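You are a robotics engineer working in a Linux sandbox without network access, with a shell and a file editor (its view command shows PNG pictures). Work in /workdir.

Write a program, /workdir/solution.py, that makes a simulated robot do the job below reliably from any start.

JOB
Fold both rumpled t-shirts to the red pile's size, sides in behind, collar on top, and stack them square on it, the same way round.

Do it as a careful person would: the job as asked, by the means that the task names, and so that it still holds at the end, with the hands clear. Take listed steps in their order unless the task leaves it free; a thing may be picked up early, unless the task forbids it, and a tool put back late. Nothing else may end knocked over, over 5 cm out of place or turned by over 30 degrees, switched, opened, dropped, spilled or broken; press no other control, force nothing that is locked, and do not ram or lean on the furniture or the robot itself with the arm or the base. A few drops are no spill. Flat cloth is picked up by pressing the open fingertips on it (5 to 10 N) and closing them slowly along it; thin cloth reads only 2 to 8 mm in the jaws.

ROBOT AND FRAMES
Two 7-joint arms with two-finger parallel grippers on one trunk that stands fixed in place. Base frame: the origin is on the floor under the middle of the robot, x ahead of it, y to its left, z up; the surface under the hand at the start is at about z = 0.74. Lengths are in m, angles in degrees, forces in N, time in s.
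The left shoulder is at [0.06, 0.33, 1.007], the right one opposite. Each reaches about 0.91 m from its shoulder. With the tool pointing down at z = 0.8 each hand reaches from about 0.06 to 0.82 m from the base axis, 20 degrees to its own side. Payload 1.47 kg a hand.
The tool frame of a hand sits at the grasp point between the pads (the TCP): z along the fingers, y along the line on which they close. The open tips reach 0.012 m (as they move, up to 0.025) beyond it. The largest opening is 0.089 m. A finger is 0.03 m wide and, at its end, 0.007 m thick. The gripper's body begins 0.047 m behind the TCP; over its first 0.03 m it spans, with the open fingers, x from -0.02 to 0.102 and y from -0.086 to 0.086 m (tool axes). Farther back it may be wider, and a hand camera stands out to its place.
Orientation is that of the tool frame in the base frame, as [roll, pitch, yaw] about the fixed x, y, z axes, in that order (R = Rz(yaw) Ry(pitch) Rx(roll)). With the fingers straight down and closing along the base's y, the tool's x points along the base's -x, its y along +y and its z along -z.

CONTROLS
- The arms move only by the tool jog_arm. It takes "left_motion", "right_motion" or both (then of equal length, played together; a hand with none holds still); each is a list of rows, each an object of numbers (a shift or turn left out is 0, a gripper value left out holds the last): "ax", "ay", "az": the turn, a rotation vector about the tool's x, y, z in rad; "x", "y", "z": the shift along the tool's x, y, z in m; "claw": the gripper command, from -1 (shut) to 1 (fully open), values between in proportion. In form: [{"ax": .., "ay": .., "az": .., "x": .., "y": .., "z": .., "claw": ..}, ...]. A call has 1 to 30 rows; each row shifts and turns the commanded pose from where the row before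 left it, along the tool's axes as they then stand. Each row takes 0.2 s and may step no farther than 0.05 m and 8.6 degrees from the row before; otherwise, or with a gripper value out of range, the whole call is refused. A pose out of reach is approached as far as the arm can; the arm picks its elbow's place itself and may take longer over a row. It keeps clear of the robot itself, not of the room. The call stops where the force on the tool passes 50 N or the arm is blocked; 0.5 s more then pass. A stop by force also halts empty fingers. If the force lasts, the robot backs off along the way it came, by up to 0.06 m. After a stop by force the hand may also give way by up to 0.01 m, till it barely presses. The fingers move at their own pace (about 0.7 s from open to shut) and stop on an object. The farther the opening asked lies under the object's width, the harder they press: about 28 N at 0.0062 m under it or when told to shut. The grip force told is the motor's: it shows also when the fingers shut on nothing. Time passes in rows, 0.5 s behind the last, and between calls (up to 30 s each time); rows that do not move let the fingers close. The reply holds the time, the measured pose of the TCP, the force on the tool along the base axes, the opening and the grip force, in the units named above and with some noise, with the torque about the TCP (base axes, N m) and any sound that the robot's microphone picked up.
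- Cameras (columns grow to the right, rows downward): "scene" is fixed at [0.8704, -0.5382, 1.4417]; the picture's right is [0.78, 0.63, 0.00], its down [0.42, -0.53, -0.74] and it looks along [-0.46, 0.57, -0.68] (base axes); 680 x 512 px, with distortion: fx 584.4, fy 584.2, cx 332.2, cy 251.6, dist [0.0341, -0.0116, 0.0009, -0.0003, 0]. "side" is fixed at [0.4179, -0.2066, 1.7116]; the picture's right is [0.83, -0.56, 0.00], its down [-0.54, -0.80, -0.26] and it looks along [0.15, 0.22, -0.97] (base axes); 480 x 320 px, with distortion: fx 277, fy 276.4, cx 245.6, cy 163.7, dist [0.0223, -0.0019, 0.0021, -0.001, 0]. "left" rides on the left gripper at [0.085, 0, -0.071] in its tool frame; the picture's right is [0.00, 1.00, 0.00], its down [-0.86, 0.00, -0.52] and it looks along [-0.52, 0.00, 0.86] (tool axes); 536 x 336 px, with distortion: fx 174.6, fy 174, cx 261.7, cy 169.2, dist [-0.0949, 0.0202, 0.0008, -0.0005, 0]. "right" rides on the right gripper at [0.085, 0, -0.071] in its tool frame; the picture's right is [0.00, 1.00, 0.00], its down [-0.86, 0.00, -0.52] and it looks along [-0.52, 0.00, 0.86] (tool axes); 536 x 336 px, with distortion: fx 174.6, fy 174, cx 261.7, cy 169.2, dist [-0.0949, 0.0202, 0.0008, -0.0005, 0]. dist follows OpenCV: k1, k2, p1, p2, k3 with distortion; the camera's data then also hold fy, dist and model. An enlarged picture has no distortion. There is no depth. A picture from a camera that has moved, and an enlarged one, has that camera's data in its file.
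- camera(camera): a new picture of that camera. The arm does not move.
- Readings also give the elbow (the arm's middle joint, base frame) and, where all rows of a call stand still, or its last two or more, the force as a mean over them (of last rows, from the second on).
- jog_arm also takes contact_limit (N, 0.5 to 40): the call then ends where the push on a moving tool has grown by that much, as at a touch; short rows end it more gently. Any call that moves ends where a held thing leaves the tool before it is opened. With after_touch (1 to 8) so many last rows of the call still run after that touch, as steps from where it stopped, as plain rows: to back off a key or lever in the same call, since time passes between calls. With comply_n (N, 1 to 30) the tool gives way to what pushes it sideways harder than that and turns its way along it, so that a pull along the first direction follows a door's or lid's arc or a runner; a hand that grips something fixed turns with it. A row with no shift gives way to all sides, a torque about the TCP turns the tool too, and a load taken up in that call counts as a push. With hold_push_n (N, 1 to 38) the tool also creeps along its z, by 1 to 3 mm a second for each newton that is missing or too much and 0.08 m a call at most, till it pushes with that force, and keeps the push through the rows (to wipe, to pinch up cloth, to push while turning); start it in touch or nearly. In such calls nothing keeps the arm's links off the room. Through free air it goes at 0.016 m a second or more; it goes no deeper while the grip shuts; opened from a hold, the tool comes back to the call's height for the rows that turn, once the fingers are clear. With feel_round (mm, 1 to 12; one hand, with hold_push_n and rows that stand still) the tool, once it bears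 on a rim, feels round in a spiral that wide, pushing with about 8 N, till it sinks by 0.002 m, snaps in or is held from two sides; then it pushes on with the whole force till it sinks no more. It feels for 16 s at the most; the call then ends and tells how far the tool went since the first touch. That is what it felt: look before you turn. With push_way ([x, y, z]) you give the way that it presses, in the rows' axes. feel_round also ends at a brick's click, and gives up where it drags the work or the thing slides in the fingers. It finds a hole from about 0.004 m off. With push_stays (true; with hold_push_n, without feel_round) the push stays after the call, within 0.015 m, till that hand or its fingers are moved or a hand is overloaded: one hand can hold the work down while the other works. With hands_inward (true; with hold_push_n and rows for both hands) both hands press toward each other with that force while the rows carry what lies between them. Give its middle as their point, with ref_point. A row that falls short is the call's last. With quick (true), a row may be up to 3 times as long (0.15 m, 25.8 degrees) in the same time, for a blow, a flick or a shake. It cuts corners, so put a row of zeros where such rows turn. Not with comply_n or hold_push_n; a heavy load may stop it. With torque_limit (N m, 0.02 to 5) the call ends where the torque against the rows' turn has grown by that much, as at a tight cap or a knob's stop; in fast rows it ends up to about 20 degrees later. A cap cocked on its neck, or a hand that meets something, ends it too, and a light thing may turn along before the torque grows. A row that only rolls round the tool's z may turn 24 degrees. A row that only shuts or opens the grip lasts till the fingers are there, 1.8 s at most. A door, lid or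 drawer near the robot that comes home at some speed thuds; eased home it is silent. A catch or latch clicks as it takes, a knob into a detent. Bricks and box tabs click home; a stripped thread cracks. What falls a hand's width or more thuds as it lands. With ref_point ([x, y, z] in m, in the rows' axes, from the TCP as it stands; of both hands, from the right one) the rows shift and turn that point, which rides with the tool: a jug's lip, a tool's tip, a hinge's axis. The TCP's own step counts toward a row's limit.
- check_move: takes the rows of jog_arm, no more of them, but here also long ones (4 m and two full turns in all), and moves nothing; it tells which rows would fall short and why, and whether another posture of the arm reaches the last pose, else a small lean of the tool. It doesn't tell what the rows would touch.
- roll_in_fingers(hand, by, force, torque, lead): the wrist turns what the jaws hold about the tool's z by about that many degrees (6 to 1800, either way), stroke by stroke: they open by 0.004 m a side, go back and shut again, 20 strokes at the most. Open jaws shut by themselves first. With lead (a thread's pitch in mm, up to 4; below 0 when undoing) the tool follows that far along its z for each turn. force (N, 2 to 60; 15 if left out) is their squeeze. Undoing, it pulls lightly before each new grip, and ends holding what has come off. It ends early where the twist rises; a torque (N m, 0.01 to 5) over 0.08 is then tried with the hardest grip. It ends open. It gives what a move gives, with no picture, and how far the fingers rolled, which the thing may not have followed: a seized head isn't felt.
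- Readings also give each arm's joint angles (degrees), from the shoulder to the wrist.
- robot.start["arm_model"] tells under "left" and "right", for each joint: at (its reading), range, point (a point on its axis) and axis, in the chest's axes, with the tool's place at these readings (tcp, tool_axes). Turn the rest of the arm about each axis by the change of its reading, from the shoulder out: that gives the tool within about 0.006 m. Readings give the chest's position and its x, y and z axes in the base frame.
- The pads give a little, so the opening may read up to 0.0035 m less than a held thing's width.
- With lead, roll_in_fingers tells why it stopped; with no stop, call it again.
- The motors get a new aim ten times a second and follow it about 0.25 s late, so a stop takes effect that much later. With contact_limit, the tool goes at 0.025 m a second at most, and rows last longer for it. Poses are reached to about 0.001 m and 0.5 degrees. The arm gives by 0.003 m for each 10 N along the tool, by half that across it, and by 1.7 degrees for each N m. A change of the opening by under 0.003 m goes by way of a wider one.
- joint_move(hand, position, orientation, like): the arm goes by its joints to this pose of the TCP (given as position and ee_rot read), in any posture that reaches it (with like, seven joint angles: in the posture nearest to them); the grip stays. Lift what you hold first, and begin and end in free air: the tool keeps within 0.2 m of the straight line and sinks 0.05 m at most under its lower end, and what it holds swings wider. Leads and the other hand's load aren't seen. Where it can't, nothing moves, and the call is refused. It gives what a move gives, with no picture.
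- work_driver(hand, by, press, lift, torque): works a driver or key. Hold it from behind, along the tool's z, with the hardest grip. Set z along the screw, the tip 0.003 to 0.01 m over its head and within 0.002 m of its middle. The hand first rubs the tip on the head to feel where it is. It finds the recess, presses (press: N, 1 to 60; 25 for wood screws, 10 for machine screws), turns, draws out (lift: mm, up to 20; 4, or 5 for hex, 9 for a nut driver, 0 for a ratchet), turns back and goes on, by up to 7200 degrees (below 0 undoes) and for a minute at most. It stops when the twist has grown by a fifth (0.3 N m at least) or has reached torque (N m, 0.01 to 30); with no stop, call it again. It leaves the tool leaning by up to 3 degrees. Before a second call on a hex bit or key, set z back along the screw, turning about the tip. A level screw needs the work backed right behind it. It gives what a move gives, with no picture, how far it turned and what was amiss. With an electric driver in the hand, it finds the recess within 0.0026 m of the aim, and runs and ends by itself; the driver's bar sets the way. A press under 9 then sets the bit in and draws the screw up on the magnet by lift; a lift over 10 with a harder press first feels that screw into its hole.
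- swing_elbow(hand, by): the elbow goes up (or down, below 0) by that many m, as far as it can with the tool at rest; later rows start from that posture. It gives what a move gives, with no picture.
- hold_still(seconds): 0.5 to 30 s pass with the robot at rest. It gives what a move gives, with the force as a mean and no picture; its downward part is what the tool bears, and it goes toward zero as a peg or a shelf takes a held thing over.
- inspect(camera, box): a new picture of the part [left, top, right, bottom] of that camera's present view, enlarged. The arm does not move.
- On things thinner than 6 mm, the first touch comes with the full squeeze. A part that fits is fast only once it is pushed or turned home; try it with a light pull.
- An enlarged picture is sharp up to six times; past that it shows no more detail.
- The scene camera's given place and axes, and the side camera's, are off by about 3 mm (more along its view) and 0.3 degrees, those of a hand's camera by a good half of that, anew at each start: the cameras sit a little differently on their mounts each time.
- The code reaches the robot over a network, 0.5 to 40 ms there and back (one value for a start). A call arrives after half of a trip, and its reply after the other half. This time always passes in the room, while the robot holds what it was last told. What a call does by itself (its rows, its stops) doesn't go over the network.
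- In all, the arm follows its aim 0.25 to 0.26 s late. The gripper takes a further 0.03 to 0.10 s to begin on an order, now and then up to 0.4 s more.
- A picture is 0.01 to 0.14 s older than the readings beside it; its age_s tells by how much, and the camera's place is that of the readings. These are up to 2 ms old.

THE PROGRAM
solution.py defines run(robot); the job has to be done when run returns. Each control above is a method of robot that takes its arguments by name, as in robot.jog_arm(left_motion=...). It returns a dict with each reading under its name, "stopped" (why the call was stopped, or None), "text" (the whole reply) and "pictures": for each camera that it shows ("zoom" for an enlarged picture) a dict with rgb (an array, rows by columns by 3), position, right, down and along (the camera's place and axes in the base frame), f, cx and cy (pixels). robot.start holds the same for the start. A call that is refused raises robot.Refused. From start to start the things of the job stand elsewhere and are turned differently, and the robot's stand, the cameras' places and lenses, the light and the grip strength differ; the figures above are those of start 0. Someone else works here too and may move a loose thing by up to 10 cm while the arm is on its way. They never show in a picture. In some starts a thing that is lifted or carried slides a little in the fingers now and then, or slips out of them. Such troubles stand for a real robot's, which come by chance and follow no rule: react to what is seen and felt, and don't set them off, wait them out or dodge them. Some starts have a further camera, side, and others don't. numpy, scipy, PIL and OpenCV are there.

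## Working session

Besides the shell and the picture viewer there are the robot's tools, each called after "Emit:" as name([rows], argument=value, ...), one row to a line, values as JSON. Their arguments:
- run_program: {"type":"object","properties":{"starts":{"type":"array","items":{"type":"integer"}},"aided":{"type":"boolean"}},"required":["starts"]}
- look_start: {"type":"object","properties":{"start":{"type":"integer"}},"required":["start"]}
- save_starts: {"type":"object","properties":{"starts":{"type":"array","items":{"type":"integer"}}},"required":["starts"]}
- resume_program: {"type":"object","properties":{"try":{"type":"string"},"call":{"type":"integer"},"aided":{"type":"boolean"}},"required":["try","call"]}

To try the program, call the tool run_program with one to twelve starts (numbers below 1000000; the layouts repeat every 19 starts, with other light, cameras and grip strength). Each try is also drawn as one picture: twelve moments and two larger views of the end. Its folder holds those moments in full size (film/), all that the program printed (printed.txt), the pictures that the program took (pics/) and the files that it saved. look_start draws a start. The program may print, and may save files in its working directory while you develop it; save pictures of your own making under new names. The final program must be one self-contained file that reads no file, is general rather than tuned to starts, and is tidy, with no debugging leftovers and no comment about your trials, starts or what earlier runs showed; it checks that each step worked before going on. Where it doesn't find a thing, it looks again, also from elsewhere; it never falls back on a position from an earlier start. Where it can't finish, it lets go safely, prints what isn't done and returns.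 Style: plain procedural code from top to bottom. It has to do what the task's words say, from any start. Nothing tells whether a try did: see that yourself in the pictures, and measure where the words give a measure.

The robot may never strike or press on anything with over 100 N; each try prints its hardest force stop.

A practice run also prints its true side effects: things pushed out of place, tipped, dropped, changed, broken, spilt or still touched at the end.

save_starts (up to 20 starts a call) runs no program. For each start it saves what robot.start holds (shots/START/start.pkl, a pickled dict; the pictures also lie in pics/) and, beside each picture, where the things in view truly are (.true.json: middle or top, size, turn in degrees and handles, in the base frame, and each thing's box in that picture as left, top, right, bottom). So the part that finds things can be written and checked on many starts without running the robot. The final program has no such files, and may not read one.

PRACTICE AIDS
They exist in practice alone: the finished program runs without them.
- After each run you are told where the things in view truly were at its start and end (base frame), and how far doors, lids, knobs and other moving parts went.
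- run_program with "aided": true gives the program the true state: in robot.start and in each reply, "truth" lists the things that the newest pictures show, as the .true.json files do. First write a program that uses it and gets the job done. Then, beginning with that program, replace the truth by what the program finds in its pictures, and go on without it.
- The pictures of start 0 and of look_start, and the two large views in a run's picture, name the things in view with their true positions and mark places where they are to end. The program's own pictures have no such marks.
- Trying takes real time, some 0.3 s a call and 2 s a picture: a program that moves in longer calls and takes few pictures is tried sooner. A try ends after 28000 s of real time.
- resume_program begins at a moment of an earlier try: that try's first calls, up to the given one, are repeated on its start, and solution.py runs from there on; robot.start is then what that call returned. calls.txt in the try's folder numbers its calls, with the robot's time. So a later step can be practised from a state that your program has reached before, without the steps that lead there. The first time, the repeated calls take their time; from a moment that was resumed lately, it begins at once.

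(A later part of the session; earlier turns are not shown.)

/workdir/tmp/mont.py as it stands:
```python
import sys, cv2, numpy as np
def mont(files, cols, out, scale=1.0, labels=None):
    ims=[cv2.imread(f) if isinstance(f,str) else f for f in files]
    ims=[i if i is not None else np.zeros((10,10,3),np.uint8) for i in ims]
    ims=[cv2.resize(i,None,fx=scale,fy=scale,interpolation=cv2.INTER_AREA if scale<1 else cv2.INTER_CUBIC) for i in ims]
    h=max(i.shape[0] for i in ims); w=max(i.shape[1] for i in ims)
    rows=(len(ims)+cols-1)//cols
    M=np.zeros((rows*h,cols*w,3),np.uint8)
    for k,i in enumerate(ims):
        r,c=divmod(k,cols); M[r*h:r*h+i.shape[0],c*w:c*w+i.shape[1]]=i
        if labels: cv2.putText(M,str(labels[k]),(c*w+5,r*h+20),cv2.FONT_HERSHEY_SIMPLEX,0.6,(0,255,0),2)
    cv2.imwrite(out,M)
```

```bash
cd /workdir; ls -R runs/003_start4; cat runs/003_start4/calls.txt; grep -v "^shot" runs/003_start4/printed.txt | grep -E "jog|right_|short|allow" | head -80
```

```text
runs/003_start4:
calls.txt
film
film.png
pics
printed.txt
solution.py

runs/003_start4/film:
00_0s.png
01_0s.png
02_0s.png
03_6s.png
04_6s.png
05_6s.png
06_6s.png
07_6s.png
08_6s.png
09_9s.png
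10_9s.png
11_9s.png

runs/003_start4/pics:
000_left.json
000_left.png
000_right.json
000_right.png
000_scene.json
000_scene.png
000_side.json
000_side.png
002_left.json
002_left.png
003_right.json
003_right.png
004_zoom.json
004_zoom.png
005_zoom.json
005_zoom.png
008_right.json
008_right.png
009_zoom.json
009_zoom.png
011_right.json
011_right.png
012_zoom.json
012_zoom.png
014_right.json
014_right.png
015_zoom.json
015_zoom.png
1 2.4 s jog_arm
2 2.4 s camera
3 2.4 s camera
4 2.4 s inspect
5 2.4 s inspect
6 5.6 s jog_arm
7 5.6 s camera
8 5.6 s inspect
9 7.5 s jog_arm
10 7.5 s camera
11 7.5 s inspect
12 9.1 s jog_arm
13 9.1 s camera
14 9.1 s inspect
jog 5 2.0877575874328613 []
right_position: [0.5196, -0.2781, 1.1003]
right_ee_rot: [-180.0, -9.8, -179.9]
right_contact_force: [0.7, -0.2, 0.5]
right_torque: [-0.01, -0.01, 0.02]
right_width: 0.089
right_grip_force: 0.1
right_joint angles: [12.1, 6.3, -6.7, 86.0, 1.6, 97.5, -174.7]
right_elbow: [0.1457, -0.3171, 1.2935]
left joints allow a turn about the tool's z of: [0.0, -360.0]
right joints allow a turn about the tool's z of: [350.0, 0.0]
jog 8 2.599944829940796 []
right_position: [0.52, -0.5795, 0.9997]
right_ee_rot: [-179.9, -10.0, 180.0]
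right_contact_force: [-0.1, -0.7, -0.2]
right_torque: [0.01, -0.04, 0.03]
right_width: 0.089
right_grip_force: 0.1
right_joint angles: [-81.6, 52.2, 90.5, 84.8, -51.6, 103.6, -175.4]
right_elbow: [0.1441, -0.5532, 1.1895]
right joints allow a turn about the tool's z of: [360.0, 0.0]
jog 3 1.8896050453186035 []
right_position: [0.5747, -0.582, 0.9718]
right_ee_rot: [-179.9, -18.6, 179.6]
right_contact_force: [-0.4, 0.6, 0.8]
right_torque: [0.01, -0.01, -0.02]
right_width: 0.089
right_grip_force: 0.0
right_joint angles: [-54.8, 75.2, 107.1, 55.3, -85.5, 130.8, -175.4]
right_elbow: [0.262, -0.5317, 1.0946]
right hand out of reach, approached as far as the arm can: row 2 (row 2: joint 7 at its end (1 is at the shoulder); short by 0.013 m and 2.0 degrees)
right joints allow a turn about the tool's z of: [350.0, 0.0]
jog 5 1.7856757640838623 []
right_position: [0.4505, -0.5785, 0.8509]
right_ee_rot: [179.9, 20.0, -179.9]
right_contact_force: [0.8, 0.2, -0.3]
right_torque: [-0.06, 0.0, 0.03]
right_width: 0.089
right_grip_force: 0.0
right_joint angles: [-119.3, 104.9, 103.2, 135.9, -96.1, 90.3, -166.3]
right_elbow: [-0.0346, -0.6038, 0.9447]
right joints allow a turn about the tool's z of: [340.0, 0.0]
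```

View /workdir/runs/003_start4/film.png

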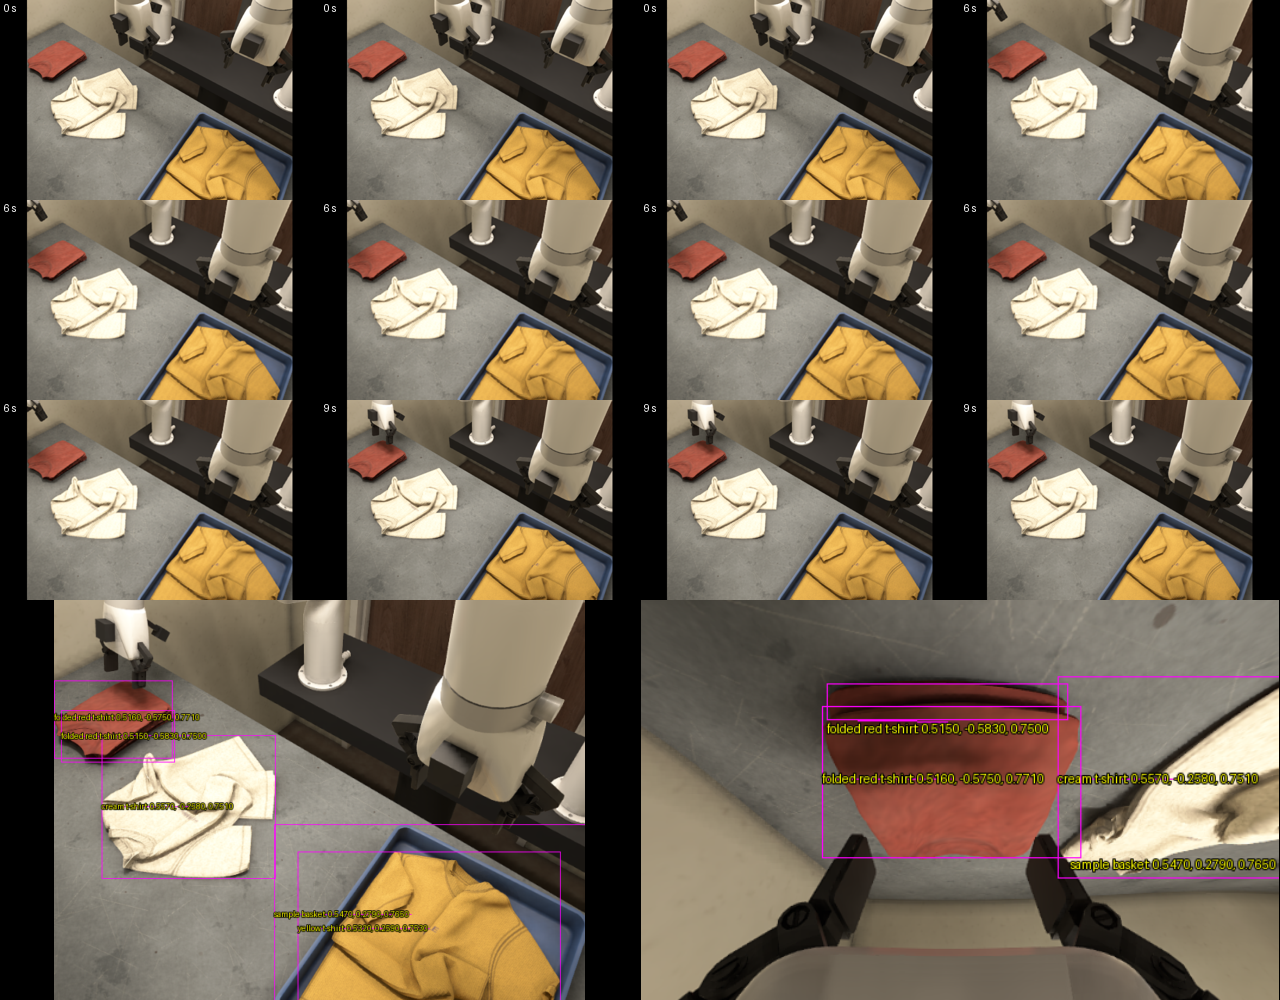

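```bash
cd /workdir; python3 -c "
import sys; sys.path.insert(0,'tmp')
from mont import mont
p='runs/003_start4/pics/'
mont([p+x+'.png' for x in ['002_left','004_zoom','003_right','005_zoom','008_right','009_zoom','011_right','012_zoom']],2,'tmp/a.png',1.5)
"
```

```text
(no output)
```

View /workdir/tmp/a.png

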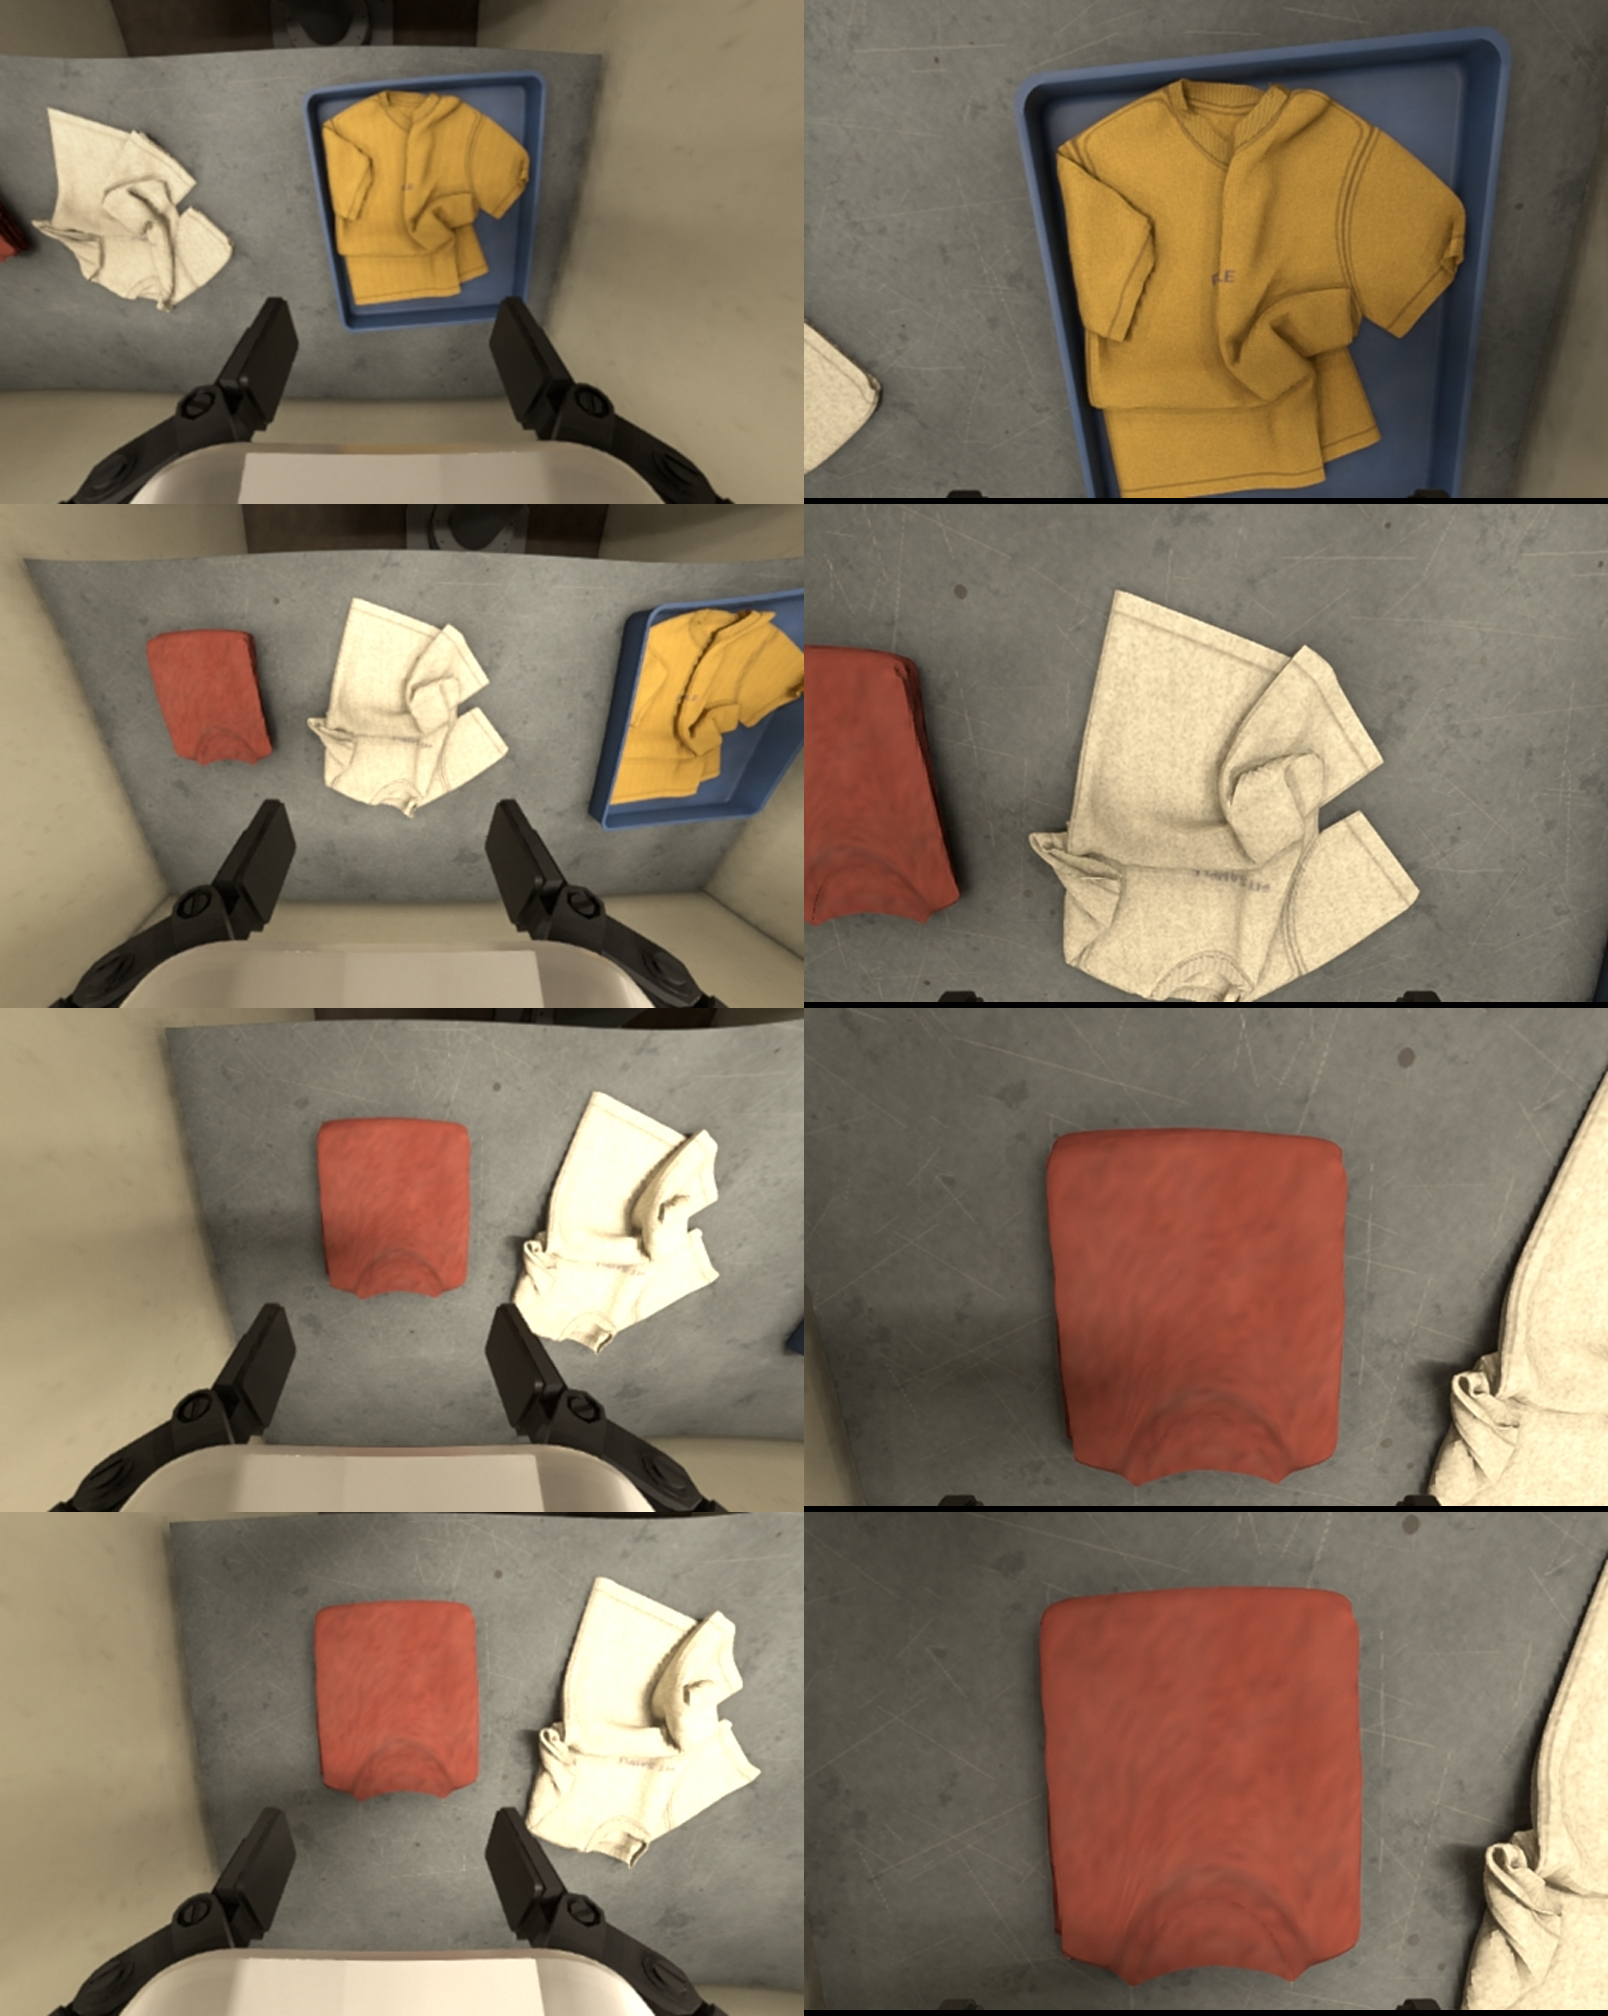

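```bash
cd /workdir; cat > tmp/geo.py <<'E'
import json, cv2, numpy as np, sys
sys.path.insert(0,'/workdir/tmp')
from mont import mont
def load(p):
    p=p.replace('.png','')
    d=json.load(open(p+'.json'))
    d={k:(np.array(v) if isinstance(v,list) else v) for k,v in d.items()}
    d['rgb']=cv2.imread(p+'.png')[:,:,::-1].copy()
    return d
def project(c,P):
    D=P-c['position']
    z=D@c['along']; x=D@c['right']/z; y=D@c['down']/z
    bad=(z<0.01)|(x*x+y*y>4.5)
    if 'dist' in c:
        k1,k2,p1,p2,k3=c['dist']; r2=x*x+y*y; g=1+k1*r2+k2*r2*r2+k3*r2**3
        x,y=x*g+2*p1*x*y+p2*(r2+2*x*x), y*g+p1*(r2+2*y*y)+2*p2*x*y
    u=c['f']*x+c['cx']; v=c.get('fy',c['f'])*y+c['cy']
    return np.where(bad,-1,u),np.where(bad,-1,v)
def top(c,x0,x1,y0,y1,z=0.745,res=0.001,grid=0.05):
    # picture up = +x, picture left = +y (the robot's view)
    xs=np.arange(x1,x0,-res); ys=np.arange(y1,y0,-res)
    X,Y=np.meshgrid(xs,ys,indexing='ij')
    u,v=project(c,np.stack([X,Y,np.full_like(X,z)],-1))
    im=cv2.remap(c['rgb'][:,:,::-1].copy(),u.astype('f4'),v.astype('f4'),cv2.INTER_CUBIC)
    if grid:
        o=im.copy()
        for x in np.arange(np.ceil(x0/grid)*grid,x1,grid):
            r=int(round((x1-x)/res)); cv2.line(o,(0,r),(im.shape[1],r),(255,255,0),1)
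        for y in np.arange(np.ceil(y0/grid)*grid,y1,grid):
            q=int(round((y1-y)/res)); cv2.line(o,(q,0),(q,im.shape[0]),(255,255,0),1)
        im=cv2.addWeighted(o,0.25,im,0.75,0)
        for x in np.arange(np.ceil(x0/grid)*grid,x1,grid):
            r=int(round((x1-x)/res)); cv2.putText(im,'%.2f'%x,(0,r),cv2.FONT_HERSHEY_SIMPLEX,0.35,(0,255,255),1)
        for y in np.arange(np.ceil(y0/grid)*grid,y1,grid):
            q=int(round((y1-y)/res)); cv2.putText(im,'%.2f'%y,(q-12,10),cv2.FONT_HERSHEY_SIMPLEX,0.35,(0,255,255),1)
    return im
E
python3 -c "
import sys; sys.path.insert(0,'tmp')
from geo import *
p='runs/003_start4/pics/'
a=top(load(p+'004_zoom'),0.33,0.8,0.05,0.5,0.75,0.0007)
b=top(load(p+'003_right'),0.33,0.8,-0.5,-0.05,0.745,0.0007)
c=top(load(p+'012_zoom'),0.33,0.8,-0.8,-0.35,0.78,0.0007)
d=top(load(p+'003_right'),0.1,1.1,-1.0,0.8,0.74,0.0014,0.1)
mont([a,b,c],3,'tmp/a.png'); cv2.imwrite('tmp/b.png',d)
"
```

```text
(no output)
```

View /workdir/tmp/a.png

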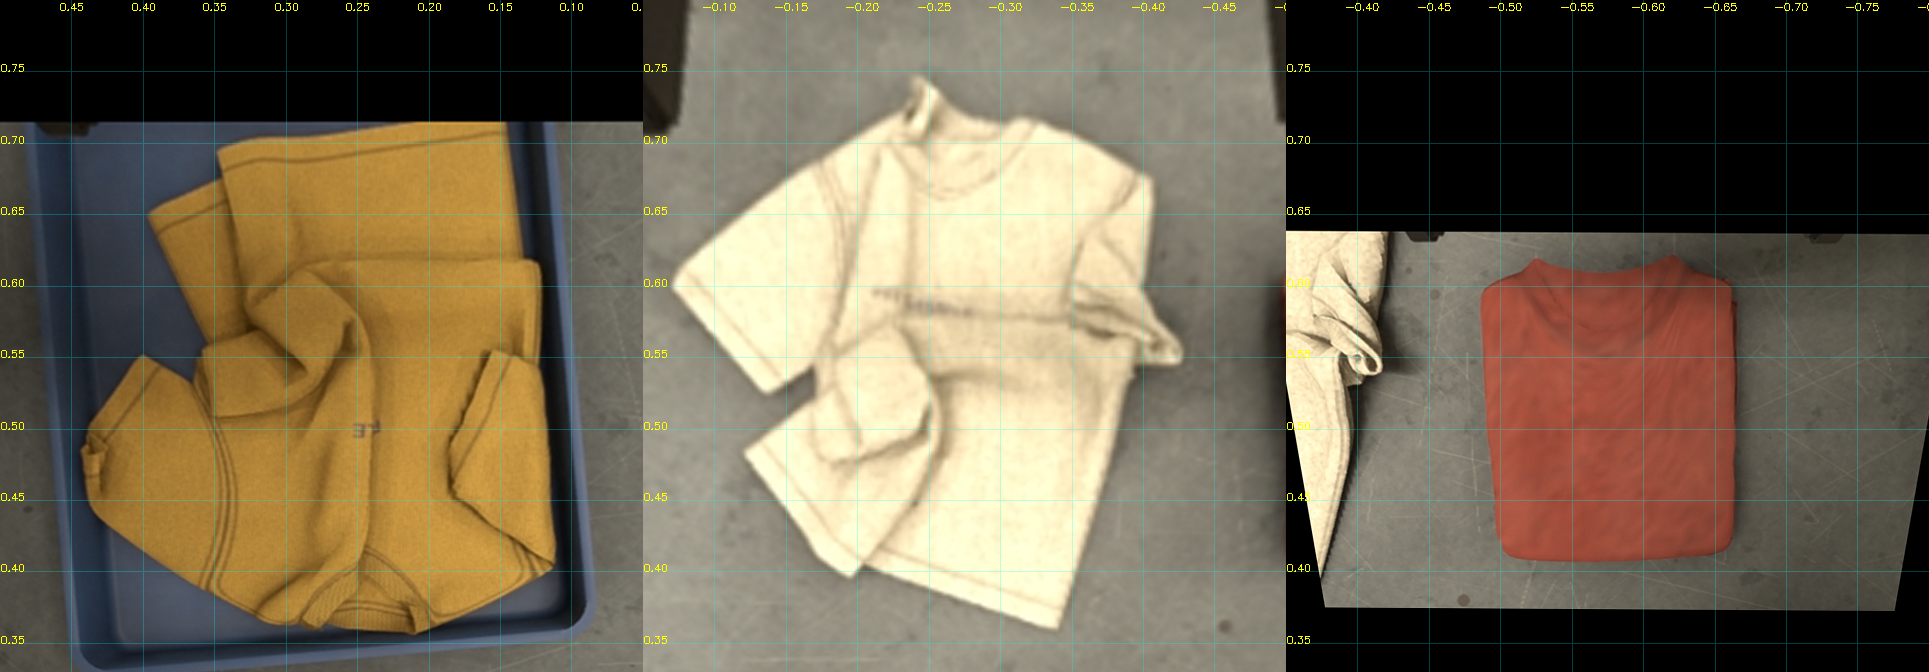

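View /workdir/tmp/b.png

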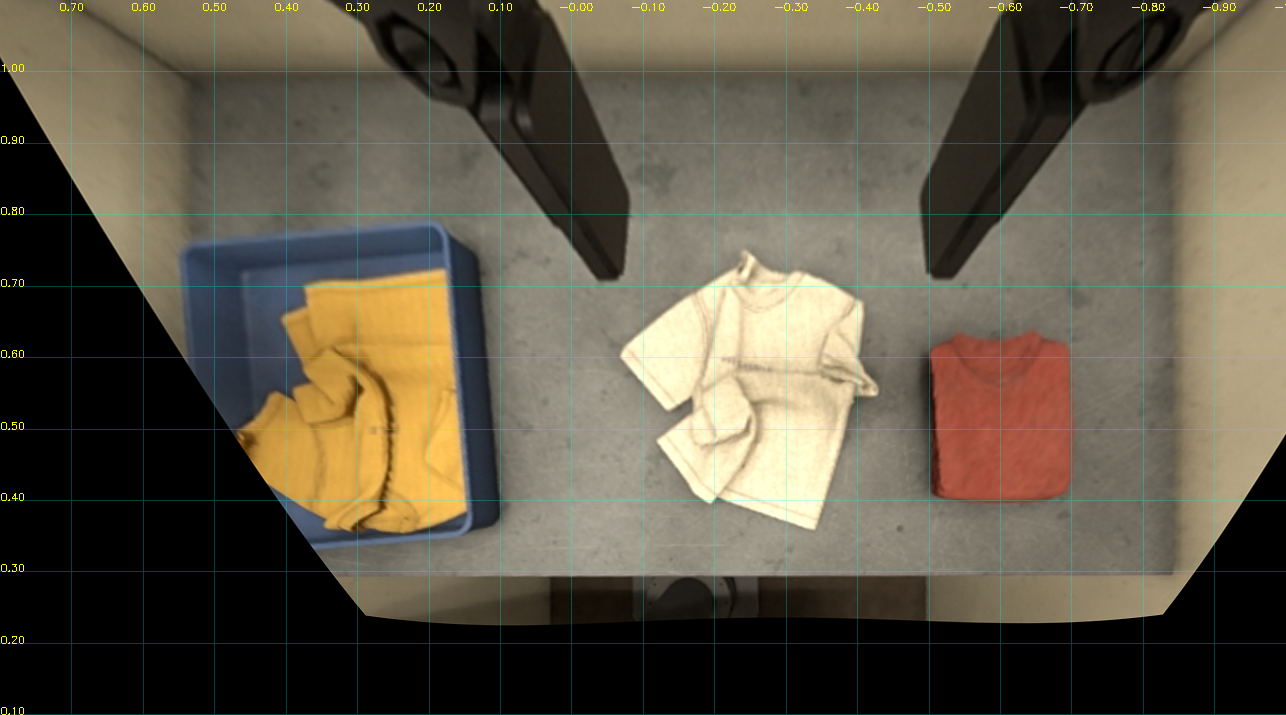

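```bash
cd /workdir; cat > tmp/kin.py <<'E'
import numpy as np, pickle
from scipy.spatial.transform import Rotation as Rot
from scipy.optimize import least_squares
S=pickle.load(open('/workdir/shots/4/start.pkl','rb'))
CH=np.array(S['chest position'])
def rotm(a,t):
    K=np.array([[0,-a[2],a[1]],[a[2],0,-a[0]],[-a[1],a[0],0]]); return np.eye(3)+np.sin(t)*K+(1-np.cos(t))*K@K
def fk(h,q,pts=False):
    m=S['arm_model'][h]; R=np.eye(3); t=np.zeros(3); P=[];A=[]
    for i in range(7):
        a=np.array(m['axis'][i]); a=a/np.linalg.norm(a); p=np.array(m['point'][i])
        P.append(R@p+t+CH); A.append(R@a)
        Ri=rotm(a,np.radians(q[i]-m['at'][i])); t=t+R@(p-Ri@p); R=R@Ri
    out=R@np.array(m['tcp'])+t+CH, R@np.array(m['tool_axes']).T
    return out+(np.array(P),np.array(A)) if pts else out
def ik(h,p,R,q0):
    m=S['arm_model'][h]; lo,hi=np.array(m['range']).T; q=np.array(q0,float)
    for it in range(100):
        a,B,P,A=fk(h,q,True)
        e=np.r_[p-a,0.3*Rot.from_matrix(R@B.T).as_rotvec()]
        if np.linalg.norm(e)<3e-4: break
        J=np.vstack([np.cross(A,a-P).T,0.3*A.T])
        dq=J.T@np.linalg.solve(J@J.T+1e-3*np.eye(6),e)
        q=np.clip(q+np.degrees(dq)*min(1,0.3/np.abs(dq).max()),lo,hi)
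    return q,np.linalg.norm(e)
if __name__=='__main__':
    for h in ['left','right']:
        a,B,P,A=fk(h,np.zeros(7),True); print(h,a.round(3),B.round(2)); print(P.round(3)); print(A.round(2))
    for z in [0.76,1.0,1.2]:
      for lean in [0,15,30,45,60]:
        r=0.5; q=[0,0,0,90,0,90,0]
        while True:
            R=(Rot.from_euler('z',180,degrees=True)*Rot.from_euler('y',180+lean,degrees=True)).as_matrix()
            q,e=ik('right',np.array([0.06+r,-0.33,z]),R,q)
            if e>2e-3: break
            r+=0.01; ql=q
        print(z,lean,R[:,2].round(2),round(r-0.01,2),ql.round())
E
python3 tmp/kin.py
```

```text
left [-0.041  0.33   1.889] [[-1. -0.  0.]
 [ 0. -1. -0.]
 [ 0. -0.  1.]]
[[ 0.06   0.33   1.007]
 [ 0.06   0.33   1.007]
 [ 0.06   0.33   1.3  ]
 [ 0.113  0.33   1.3  ]
 [ 0.035  0.33   1.642]
 [ 0.035  0.33   1.642]
 [-0.041  0.33   1.739]]
[[ 0.  0. -1.]
 [-0.  1.  0.]
 [ 0. -0. -1.]
 [-0.  1.  0.]
 [ 0.  0. -1.]
 [ 0.  1.  0.]
 [-0.  0. -1.]]
right [-0.041 -0.33   1.889] [[-1.  0. -0.]
 [-0. -1. -0.]
 [-0. -0.  1.]]
[[ 0.06  -0.33   1.007]
 [ 0.06  -0.33   1.007]
 [ 0.06  -0.33   1.3  ]
 [ 0.113 -0.33   1.3  ]
 [ 0.035 -0.33   1.642]
 [ 0.035 -0.33   1.642]
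 [-0.041 -0.33   1.739]]
[[ 0.  0.  1.]
 [ 0.  1.  0.]
 [ 0.  0.  1.]
 [ 0.  1.  0.]
 [-0. -0.  1.]
 [-0.  1.  0.]
 [-0. -0.  1.]]
0.76 0 [-0.  0. -1.] 0.72 [ 0. 72.  0. 37. -0. 71.  0.]
0.76 15 [ 0.26 -0.   -0.97] 0.78 [ 0. 74.  0. 38. -0. 53.  0.]
0.76 30 [ 0.5  -0.   -0.87] 0.83 [ 0. 79.  0. 36. -0. 35.  0.]
0.76 45 [ 0.71 -0.   -0.71] 0.86 [ 0. 83. -0. 37. -0. 14. -0.]
0.76 60 [ 0.87 -0.   -0.5 ] 0.87 [ 0. 91. -0. 33.  0. -4. -0.]
1.0 0 [-0.  0. -1.] 0.68 [ 0. 58.  0. 23. -0. 99.  0.]
1.0 15 [ 0.26 -0.   -0.97] 0.75 [ 0. 57.  0. 29. -0. 78.  0.]
1.0 30 [ 0.5  -0.   -0.87] 0.81 [ 0. 56.  0. 38. -0. 55.  0.]
1.0 45 [ 0.71 -0.   -0.71] 0.86 [-0. 60.  0. 40. -0. 35.  0.]
1.0 60 [ 0.87 -0.   -0.5 ] 0.9 [ 0. 75. -0. 23. -0. 22.  0.]
1.2 0 [-0.  0. -1.] 0.55 [  0.  31.   0.  33.  -0. 115.   0.]
1.2 15 [ 0.26 -0.   -0.97] 0.64 [  0.  40.   0.  23.  -0. 101.   0.]
1.2 30 [ 0.5  -0.   -0.87] 0.72 [ 0. 39.  0. 34. -0. 77.  0.]
1.2 45 [ 0.71 -0.   -0.71] 0.79 [ 0. 42.  0. 38. -0. 54.  0.]
1.2 60 [ 0.87 -0.   -0.5 ] 0.85 [ 0. 54.  0. 28. -0. 38.  0.]
```

```bash
cd /workdir; mkdir -p dev; cat > dev/lib.py <<'E'
import time
import numpy as np
import cv2
from scipy.spatial.transform import Rotation as Rot

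TABLE = 0.74
ROBOT = None
STATE = {}

def tool(yaw=0.0, lean=(0.0, 0.0)):
    """fingers down, tool x along base direction yaw; tips lean toward the horizontal vector lean (degrees)"""
    R = Rot.from_euler('z', yaw - 180, degrees=True) * Rot.from_euler('y', 180, degrees=True)
    return (Rot.from_rotvec(np.radians([lean[1], -lean[0], 0])) * R).as_matrix()

def pose(h):
    return np.array(STATE[h + '_position']), Rot.from_euler('xyz', STATE[h + '_ee_rot'], degrees=True).as_matrix()

def report(tag, r, t):
    s = '%s t=%.1f real=%.1f' % (tag, r.get('t', -1), time.time() - t)
    for h in ('left', 'right'):
        s += '\n    %s p=%s rot=%s F=%s w=%.4f g=%.0f q=%s' % (h[0], r[h + '_position'], r[h + '_ee_rot'], r[h + '_contact_force'], r[h + '_width'], r[h + '_grip_force'], np.round(r[h + '_joint angles']).astype(int).tolist())
    print(s)
    for l in r['text'].split('\n'):
        if not l.startswith(('t:', 'left_', 'right_', 'chest')) and 'joints allow' not in l:
            print('    !', l)
    if r['stopped']:
        print('    STOPPED', r['stopped'])

def call(name, tag='', **kw):
    t = time.time()
    r = getattr(ROBOT, name)(**kw)
    STATE.update({k: v for k, v in r.items() if k != 'pictures'})
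    report(name + ' ' + tag, r, t)
    return r

def claw(width):
    return float(np.clip(width / 0.089 * 2 - 1, -1, 1))

def path(legs, step=0.04, tag='', **opts):
    """legs: list of dicts hand -> (p, R or None, width or None); optional 'step', 'n'"""
    hands = [h for h in ('left', 'right') if any(h in l for l in legs)]
    cur = {h: pose(h) for h in hands}
    rows = {h: [] for h in hands}
    for l in legs:
        goal = {}
        n = l.get('n', 1)
        for h in hands:
            g = tuple(l.get(h, ())) + (None,) * 3
            p = cur[h][0] if g[0] is None else np.array(g[0], float)
            R = cur[h][1] if g[1] is None else g[1]
            goal[h] = p, R, g[2]
            n = max(n, int(np.ceil(np.linalg.norm(p - cur[h][0]) / l.get('step', step) - 1e-6)), int(np.ceil(Rot.from_matrix(cur[h][1].T @ R).magnitude() / (0.44 if opts.get('quick') else 0.145))))
        for h in hands:
            p0, Rc = cur[h]
            p, R, wd = goal[h]
            w = Rot.from_matrix(Rc.T @ R).as_rotvec() / n
            for i in range(n):
                d = Rc.T @ (p - p0) / n
                row = dict(zip(('x', 'y', 'z', 'ax', 'ay', 'az'), map(float, [*d, *w])))
                if wd is not None:
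                    row['claw'] = claw(wd[0] + (wd[1] - wd[0]) * (i + 1) / n) if isinstance(wd, tuple) else claw(wd)
                rows[h].append(row)
                Rc = Rc @ Rot.from_rotvec(w).as_matrix()
            cur[h] = p, R
    N = len(rows[hands[0]])
    for i in range(0, N, 30):
        r = call('jog_arm', tag + ' rows=%d' % min(30, N - i), **{h + '_motion': rows[h][i:i + 30] for h in hands}, **opts)
        if r['stopped']:
            break
    return r

def go(step=0.04, tag='', opts={}, **leg):
    return path([leg], step, tag, **opts)

def jmove(h, p, R, like=None):
    kw = {} if like is None else {'like': [float(v) for v in like]}
    return call('joint_move', h, hand=h, position=[float(v) for v in p], orientation=[float(v) for v in Rot.from_matrix(R).as_euler('xyz', degrees=True)], **kw)

def shot(c, box=None):
    r = ROBOT.camera(camera=c) if box is None else ROBOT.inspect(camera=c, box=box)
    if 'truth' in r:
        for t in r['truth']:
            if 'basket' not in t['name']: print('    truth', t)
    return list(r['pictures'].values())[0]

def begin(robot):
    global ROBOT
    ROBOT = robot
    STATE.update({k: v for k, v in robot.start.items() if k != 'pictures'})
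E
cat > dev/mk.sh <<'E'
#!/bin/bash
cd /workdir; cat dev/lib.py > solution.py; cat >> solution.py; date
E
chmod +x dev/mk.sh; dev/mk.sh <<'E'

def run(robot):
    begin(robot)
    # hem corners of cream, closing across the hem
    pl = np.array([0.475, -0.15]); pr = np.array([0.39, -0.318])
    Rl = tool(270 + 45); Rr = tool(90 - 18)
    Rl = tool(45+90); Rr = tool(270 - 18)
    jmove('left', [0.42, 0.05, 0.98], Rl, [20, 10, 0, 90, 0, 90, 90])
    jmove('right', [*pr, 0.95], Rr, [0, 0, 0, 100, 0, 70, 100])
    go(left=([*pl, 0.85], Rl, 0.04), right=([*pr, 0.85], Rr, 0.04))
    shot('left'); shot('right')
    go(left=([*pl, 0.785],), right=([*pr, 0.785],))
    go(left=([*pl, 0.755],), step=0.005, opts=dict(contact_limit=4))
    go(right=([*pr, 0.755],), step=0.005, opts=dict(contact_limit=4))
    shot('left'); shot('right')
    path([dict(left=(None, None, (0.04, 0.0)), right=(None, None, (0.04, 0.0)), n=8), dict(n=2)], hold_push_n=7)
    shot('left'); shot('right'); shot('scene')
    go(left=([*pl, 0.85],), right=([*pr, 0.85],), step=0.02)
    shot('left'); shot('right'); shot('scene')
    go(left=([0.5, -0.07, 1.0], tool(90)), right=([0.5, -0.31, 1.0], tool(270)), step=0.03)
    shot('left'); shot('right'); shot('scene')
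    go(left=([0.5, -0.07, 1.18], tool(90, (15, -15))), right=([0.5, -0.31, 1.18], tool(270)), step=0.03)
    shot('left'); shot('right'); shot('scene')
E
```

```text
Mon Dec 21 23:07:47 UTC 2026
```

Emit:
run_program(starts=[4], aided=true)

```text
start 4: the program ran to its end; ended at 33 s after 26 calls; force stops 0; side effects: sample cream is still touched; picture: runs/004_start4/film.png
truly, at the start (base frame, m): yellow t-shirt middle [0.532, 0.259, 0.753]; cream t-shirt middle [0.557, -0.258, 0.751]; sample basket middle [0.547, 0.279, 0.765], turned -85.0 degrees
truly, at the end (base frame, m): yellow t-shirt middle [0.532, 0.259, 0.753]; cream t-shirt middle [0.51, -0.198, 0.957]
 [0.497, -0.395, 0.75]], 'top_z': 0.989}
    truth {'name': 'folded red t-shirt', 'centre': [0.516, -0.575, 0.771], 'size': [0.189, 0.229, 0.021], 'yaw': -89.0, 'tilt': 0, 'foot_top_z': [0.761, 0.782]}
    truth {'name': 'folded red t-shirt', 'centre': [0.515, -0.583, 0.75], 'size': [0.189, 0.229, 0.021], 'yaw': -91.0, 'tilt': 0, 'foot_top_z': [0.738, 0.762]}
    truth {'name': 'yellow t-shirt', 'centre': [0.532, 0.259, 0.753], 'corners': [[0.723, 0.147, 0.747], [0.651, 0.399, 0.747], [0.423, 0.411, 0.749], [0.404, 0.116, 0.753]], 'top_z': 0.787}
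    truth {'name': 'cream t-shirt', 'centre': [0.562, -0.225, 0.815], 'corners': [[0.647, -0.393, 0.746], [0.628, -0.067, 0.744], [0.498, -0.048, 0.976], [0.497, -0.395, 0.75]], 'top_z': 0.989}
    truth {'name': 'folded red t-shirt', 'centre': [0.516, -0.575, 0.771], 'size': [0.189, 0.229, 0.021], 'yaw': -89.0, 'tilt': 0, 'foot_top_z': [0.761, 0.782]}
    truth {'name': 'folded red t-shirt', 'centre': [0.515, -0.583, 0.75], 'size': [0.189, 0.229, 0.021], 'yaw': -91.0, 'tilt': 0, 'foot_top_z': [0.738, 0.762]}
jog_arm  rows=6 t=32.9 real=13.2
    l p=[0.501, -0.0704, 1.1789] rot=[165.0, 14.8, 88.2] F=[-0.2, -0.7, 0.2] w=0.0047 g=5 q=[-83, -20, 108, 77, 26, 76, 118]
    r p=[0.5, -0.3118, 1.1786] rot=[-180.0, 0.2, -89.7] F=[-0.1, 0.9, -0.9] w=0.0042 g=24 q=[-34, -4, 34, 86, 2, 98, 90]
    truth {'name': 'yellow t-shirt', 'centre': [0.532, 0.259, 0.753], 'corners': [[0.723, 0.147, 0.747], [0.651, 0.399, 0.747], [0.423, 0.411, 0.749], [0.404, 0.116, 0.753]], 'top_z': 0.787}
    truth {'name': 'cream t-shirt', 'centre': [0.51, -0.197, 0.957], 'corners': [[0.562, -0.033, 0.851], [0.507, -0.056, 1.149], [0.486, -0.352, 0.815], [0.554, -0.366, 0.843]], 'top_z': 1.171}
    truth {'name': 'yellow t-shirt', 'centre': [0.532, 0.259, 0.753], 'corners': [[0.723, 0.147, 0.747], [0.651, 0.399, 0.747], [0.423, 0.411, 0.749], [0.404, 0.116, 0.753]], 'top_z': 0.787}
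    truth {'name': 'cream t-shirt', 'centre': [0.51, -0.197, 0.957], 'corners': [[0.564, -0.036, 0.85], [0.507, -0.056, 1.149], [0.487, -0.352, 0.815], [0.555, -0.366, 0.843]], 'top_z': 1.171}
    truth {'name': 'yellow t-shirt', 'centre': [0.532, 0.259, 0.753], 'corners': [[0.723, 0.147, 0.747], [0.651, 0.399, 0.747], [0.423, 0.411, 0.749], [0.404, 0.116, 0.753]], 'top_z': 0.787}
    truth {'name': 'cream t-shirt', 'centre': [0.51, -0.198, 0.957], 'corners': [[0.561, -0.033, 0.854], [0.507, -0.056, 1.149], [0.49, -0.353, 0.815], [0.557, -0.366, 0.844]], 'top_z': 1.171}
```

```bash
cd /workdir; grep -v truth runs/004_start4/printed.txt; ls runs/004_start4/pics | grep png | tr '\n' ' '; cat > tmp/show.py <<'E'
import sys,glob,os
sys.path.insert(0,'/workdir/tmp')
from mont import mont
import cv2
run=sorted(glob.glob('/workdir/runs/%s*'%sys.argv[1]))[-1]
pat=sys.argv[2].split(',') if len(sys.argv)>2 else ['']
cols=int(sys.argv[3]) if len(sys.argv)>3 else 3
lo=int(sys.argv[4]) if len(sys.argv)>4 else 1
hi=int(sys.argv[5]) if len(sys.argv)>5 else 9999
W=int(sys.argv[6]) if len(sys.argv)>6 else 536
fs=[f for f in sorted(glob.glob(run+'/pics/*.png')) if any(p in os.path.basename(f) for p in pat) and lo<=int(os.path.basename(f).split('_')[0])<=hi]
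ims=[cv2.imread(f) for f in fs]
ims=[cv2.resize(i,(W,int(i.shape[0]*W/i.shape[1])),interpolation=cv2.INTER_AREA) for i in ims]
mont(ims,cols,'/workdir/tmp/a.png',1,[os.path.basename(f)[:-4] for f in fs])
E
python3 tmp/show.py 004 "" 3
```

```text
joint_move left t=6.7 real=6.9
    l p=[0.4203, 0.0503, 0.9797] rot=[180.0, 0.1, 134.9] F=[0.1, -0.2, 1.0] w=0.0888 g=0 q=[-52, -27, 79, 117, 28, 71, 151]
    r p=[0.4804, -0.0965, 1.0541] rot=[-180.0, 0.0, 180.0] F=[0.1, 0.6, 0.0] w=0.0890 g=0 q=[25, 0, 4, 102, 0, 78, -151]
joint_move right t=12.2 real=5.3
    l p=[0.4201, 0.0501, 0.9797] rot=[180.0, 0.1, 134.9] F=[-0.3, 0.5, -0.3] w=0.0888 g=0 q=[-52, -27, 79, 117, 28, 71, 151]
    r p=[0.3901, -0.3177, 0.9501] rot=[-179.8, 0.1, -108.0] F=[-0.4, 1.0, -0.1] w=0.0890 g=0 q=[-33, -31, 31, 145, 18, 64, 95]
jog_arm  rows=7 t=14.1 real=2.9
    l p=[0.4757, -0.1506, 0.8502] rot=[179.8, -0.3, 135.1] F=[0.3, -0.2, 0.1] w=0.0394 g=0 q=[-94, -54, 123, 78, 46, 72, 161]
    r p=[0.39, -0.3183, 0.8496] rot=[179.9, -0.1, -107.9] F=[0.1, 0.3, -0.9] w=0.0401 g=0 q=[-34, -20, 38, 154, 17, 43, 97]
jog_arm  rows=2 t=15.2 real=1.3
    l p=[0.4757, -0.1496, 0.7847] rot=[179.9, -0.2, 135.0] F=[-0.8, 0.2, -0.1] w=0.0394 g=0 q=[-95, -60, 126, 81, 50, 66, 158]
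    r p=[0.3894, -0.3183, 0.7846] rot=[179.8, -0.1, -107.9] F=[0.2, -0.4, -0.2] w=0.0401 g=0 q=[-39, -5, 43, 157, 8, 27, 104]
jog_arm  rows=6 t=16.8 real=11.1
    l p=[0.4751, -0.15, 0.7667] rot=[180.0, -0.1, 135.0] F=[-0.9, 0.3, 2.7] w=0.0402 g=0 q=[-95, -61, 126, 81, 52, 64, 158]
    r p=[0.3895, -0.3184, 0.7849] rot=[179.9, -0.1, -107.9] F=[0.6, 0.6, -0.5] w=0.0401 g=0 q=[-39, -6, 43, 157, 8, 27, 104]
    ! stopped in row 6 (left hand): the force on the tool changed by as much as was asked; the commanded pose now lies on the row's line, as far along as the tool got
    STOPPED stopped in row 6 (left hand): the force on the tool changed by as much as was asked; the commanded pose now lies on the row's line, as far along as the tool got
jog_arm  rows=6 t=18.5 real=17.0
    l p=[0.475, -0.15, 0.767] rot=[179.9, -0.2, 135.0] F=[0.6, 0.5, 1.4] w=0.0402 g=0 q=[-95, -61, 126, 81, 52, 64, 158]
    r p=[0.3908, -0.3183, 0.7669] rot=[179.8, -0.1, -108.0] F=[0.2, 0.0, 3.6] w=0.0368 g=1 q=[-41, 0, 43, 157, 0, 23, 110]
    ! stopped in row 6 (right hand): the force on the tool changed by as much as was asked; the commanded pose now lies on the row's line, as far along as the tool got
    STOPPED stopped in row 6 (right hand): the force on the tool changed by as much as was asked; the commanded pose now lies on the row's line, as far along as the tool got
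jog_arm  rows=10 t=27.4 real=81.4
    l p=[0.4755, -0.1513, 0.7671] rot=[180.0, 0.2, 134.8] F=[0.0, -2.3, 6.8] w=0.0047 g=6 q=[-95, -61, 126, 81, 52, 64, 158]
    r p=[0.3918, -0.3184, 0.767] rot=[-180.0, -0.3, -108.1] F=[-0.1, 0.3, 6.5] w=0.0042 g=24 q=[-41, 0, 43, 157, -1, 23, 111]
jog_arm  rows=5 t=29.0 real=12.0
    l p=[0.4743, -0.1497, 0.844] rot=[179.9, -0.1, 134.9] F=[0.1, -0.1, -0.4] w=0.0047 g=4 q=[-93, -56, 121, 79, 48, 72, 159]
    r p=[0.3884, -0.3183, 0.8477] rot=[179.9, -0.2, -108.0] F=[-0.3, -0.1, 0.8] w=0.0042 g=24 q=[-34, -20, 38, 154, 17, 43, 97]
jog_arm  rows=7 t=31.0 real=14.8
    l p=[0.4997, -0.0692, 1.0016] rot=[179.9, 0.0, 90.0] F=[0.3, 0.1, -0.3] w=0.0047 g=5 q=[-97, -37, 119, 78, 32, 83, 114]
    r p=[0.4997, -0.3082, 1.0015] rot=[-179.8, 0.1, -90.2] F=[-0.5, 0.7, -0.3] w=0.0042 g=24 q=[-35, -9, 36, 119, 6, 68, 88]
jog_arm  rows=6 t=32.9 real=13.2
    l p=[0.501, -0.0704, 1.1789] rot=[165.0, 14.8, 88.2] F=[-0.2, -0.7, 0.2] w=0.0047 g=5 q=[-83, -20, 108, 77, 26, 76, 118]
    r p=[0.5, -0.3118, 1.1786] rot=[-180.0, 0.2, -89.7] F=[-0.1, 0.9, -0.9] w=0.0042 g=24 q=[-34, -4, 34, 86, 2, 98, 90]
000_left.png 000_right.png 000_scene.png 000_side.png 006_left.png 007_right.png 012_left.png 013_right.png 016_left.png 017_right.png 018_scene.png 020_left.png 021_right.png 022_scene.png 024_left.png 025_right.png 026_scene.png 028_left.png 029_right.png 030_scene.png 
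```

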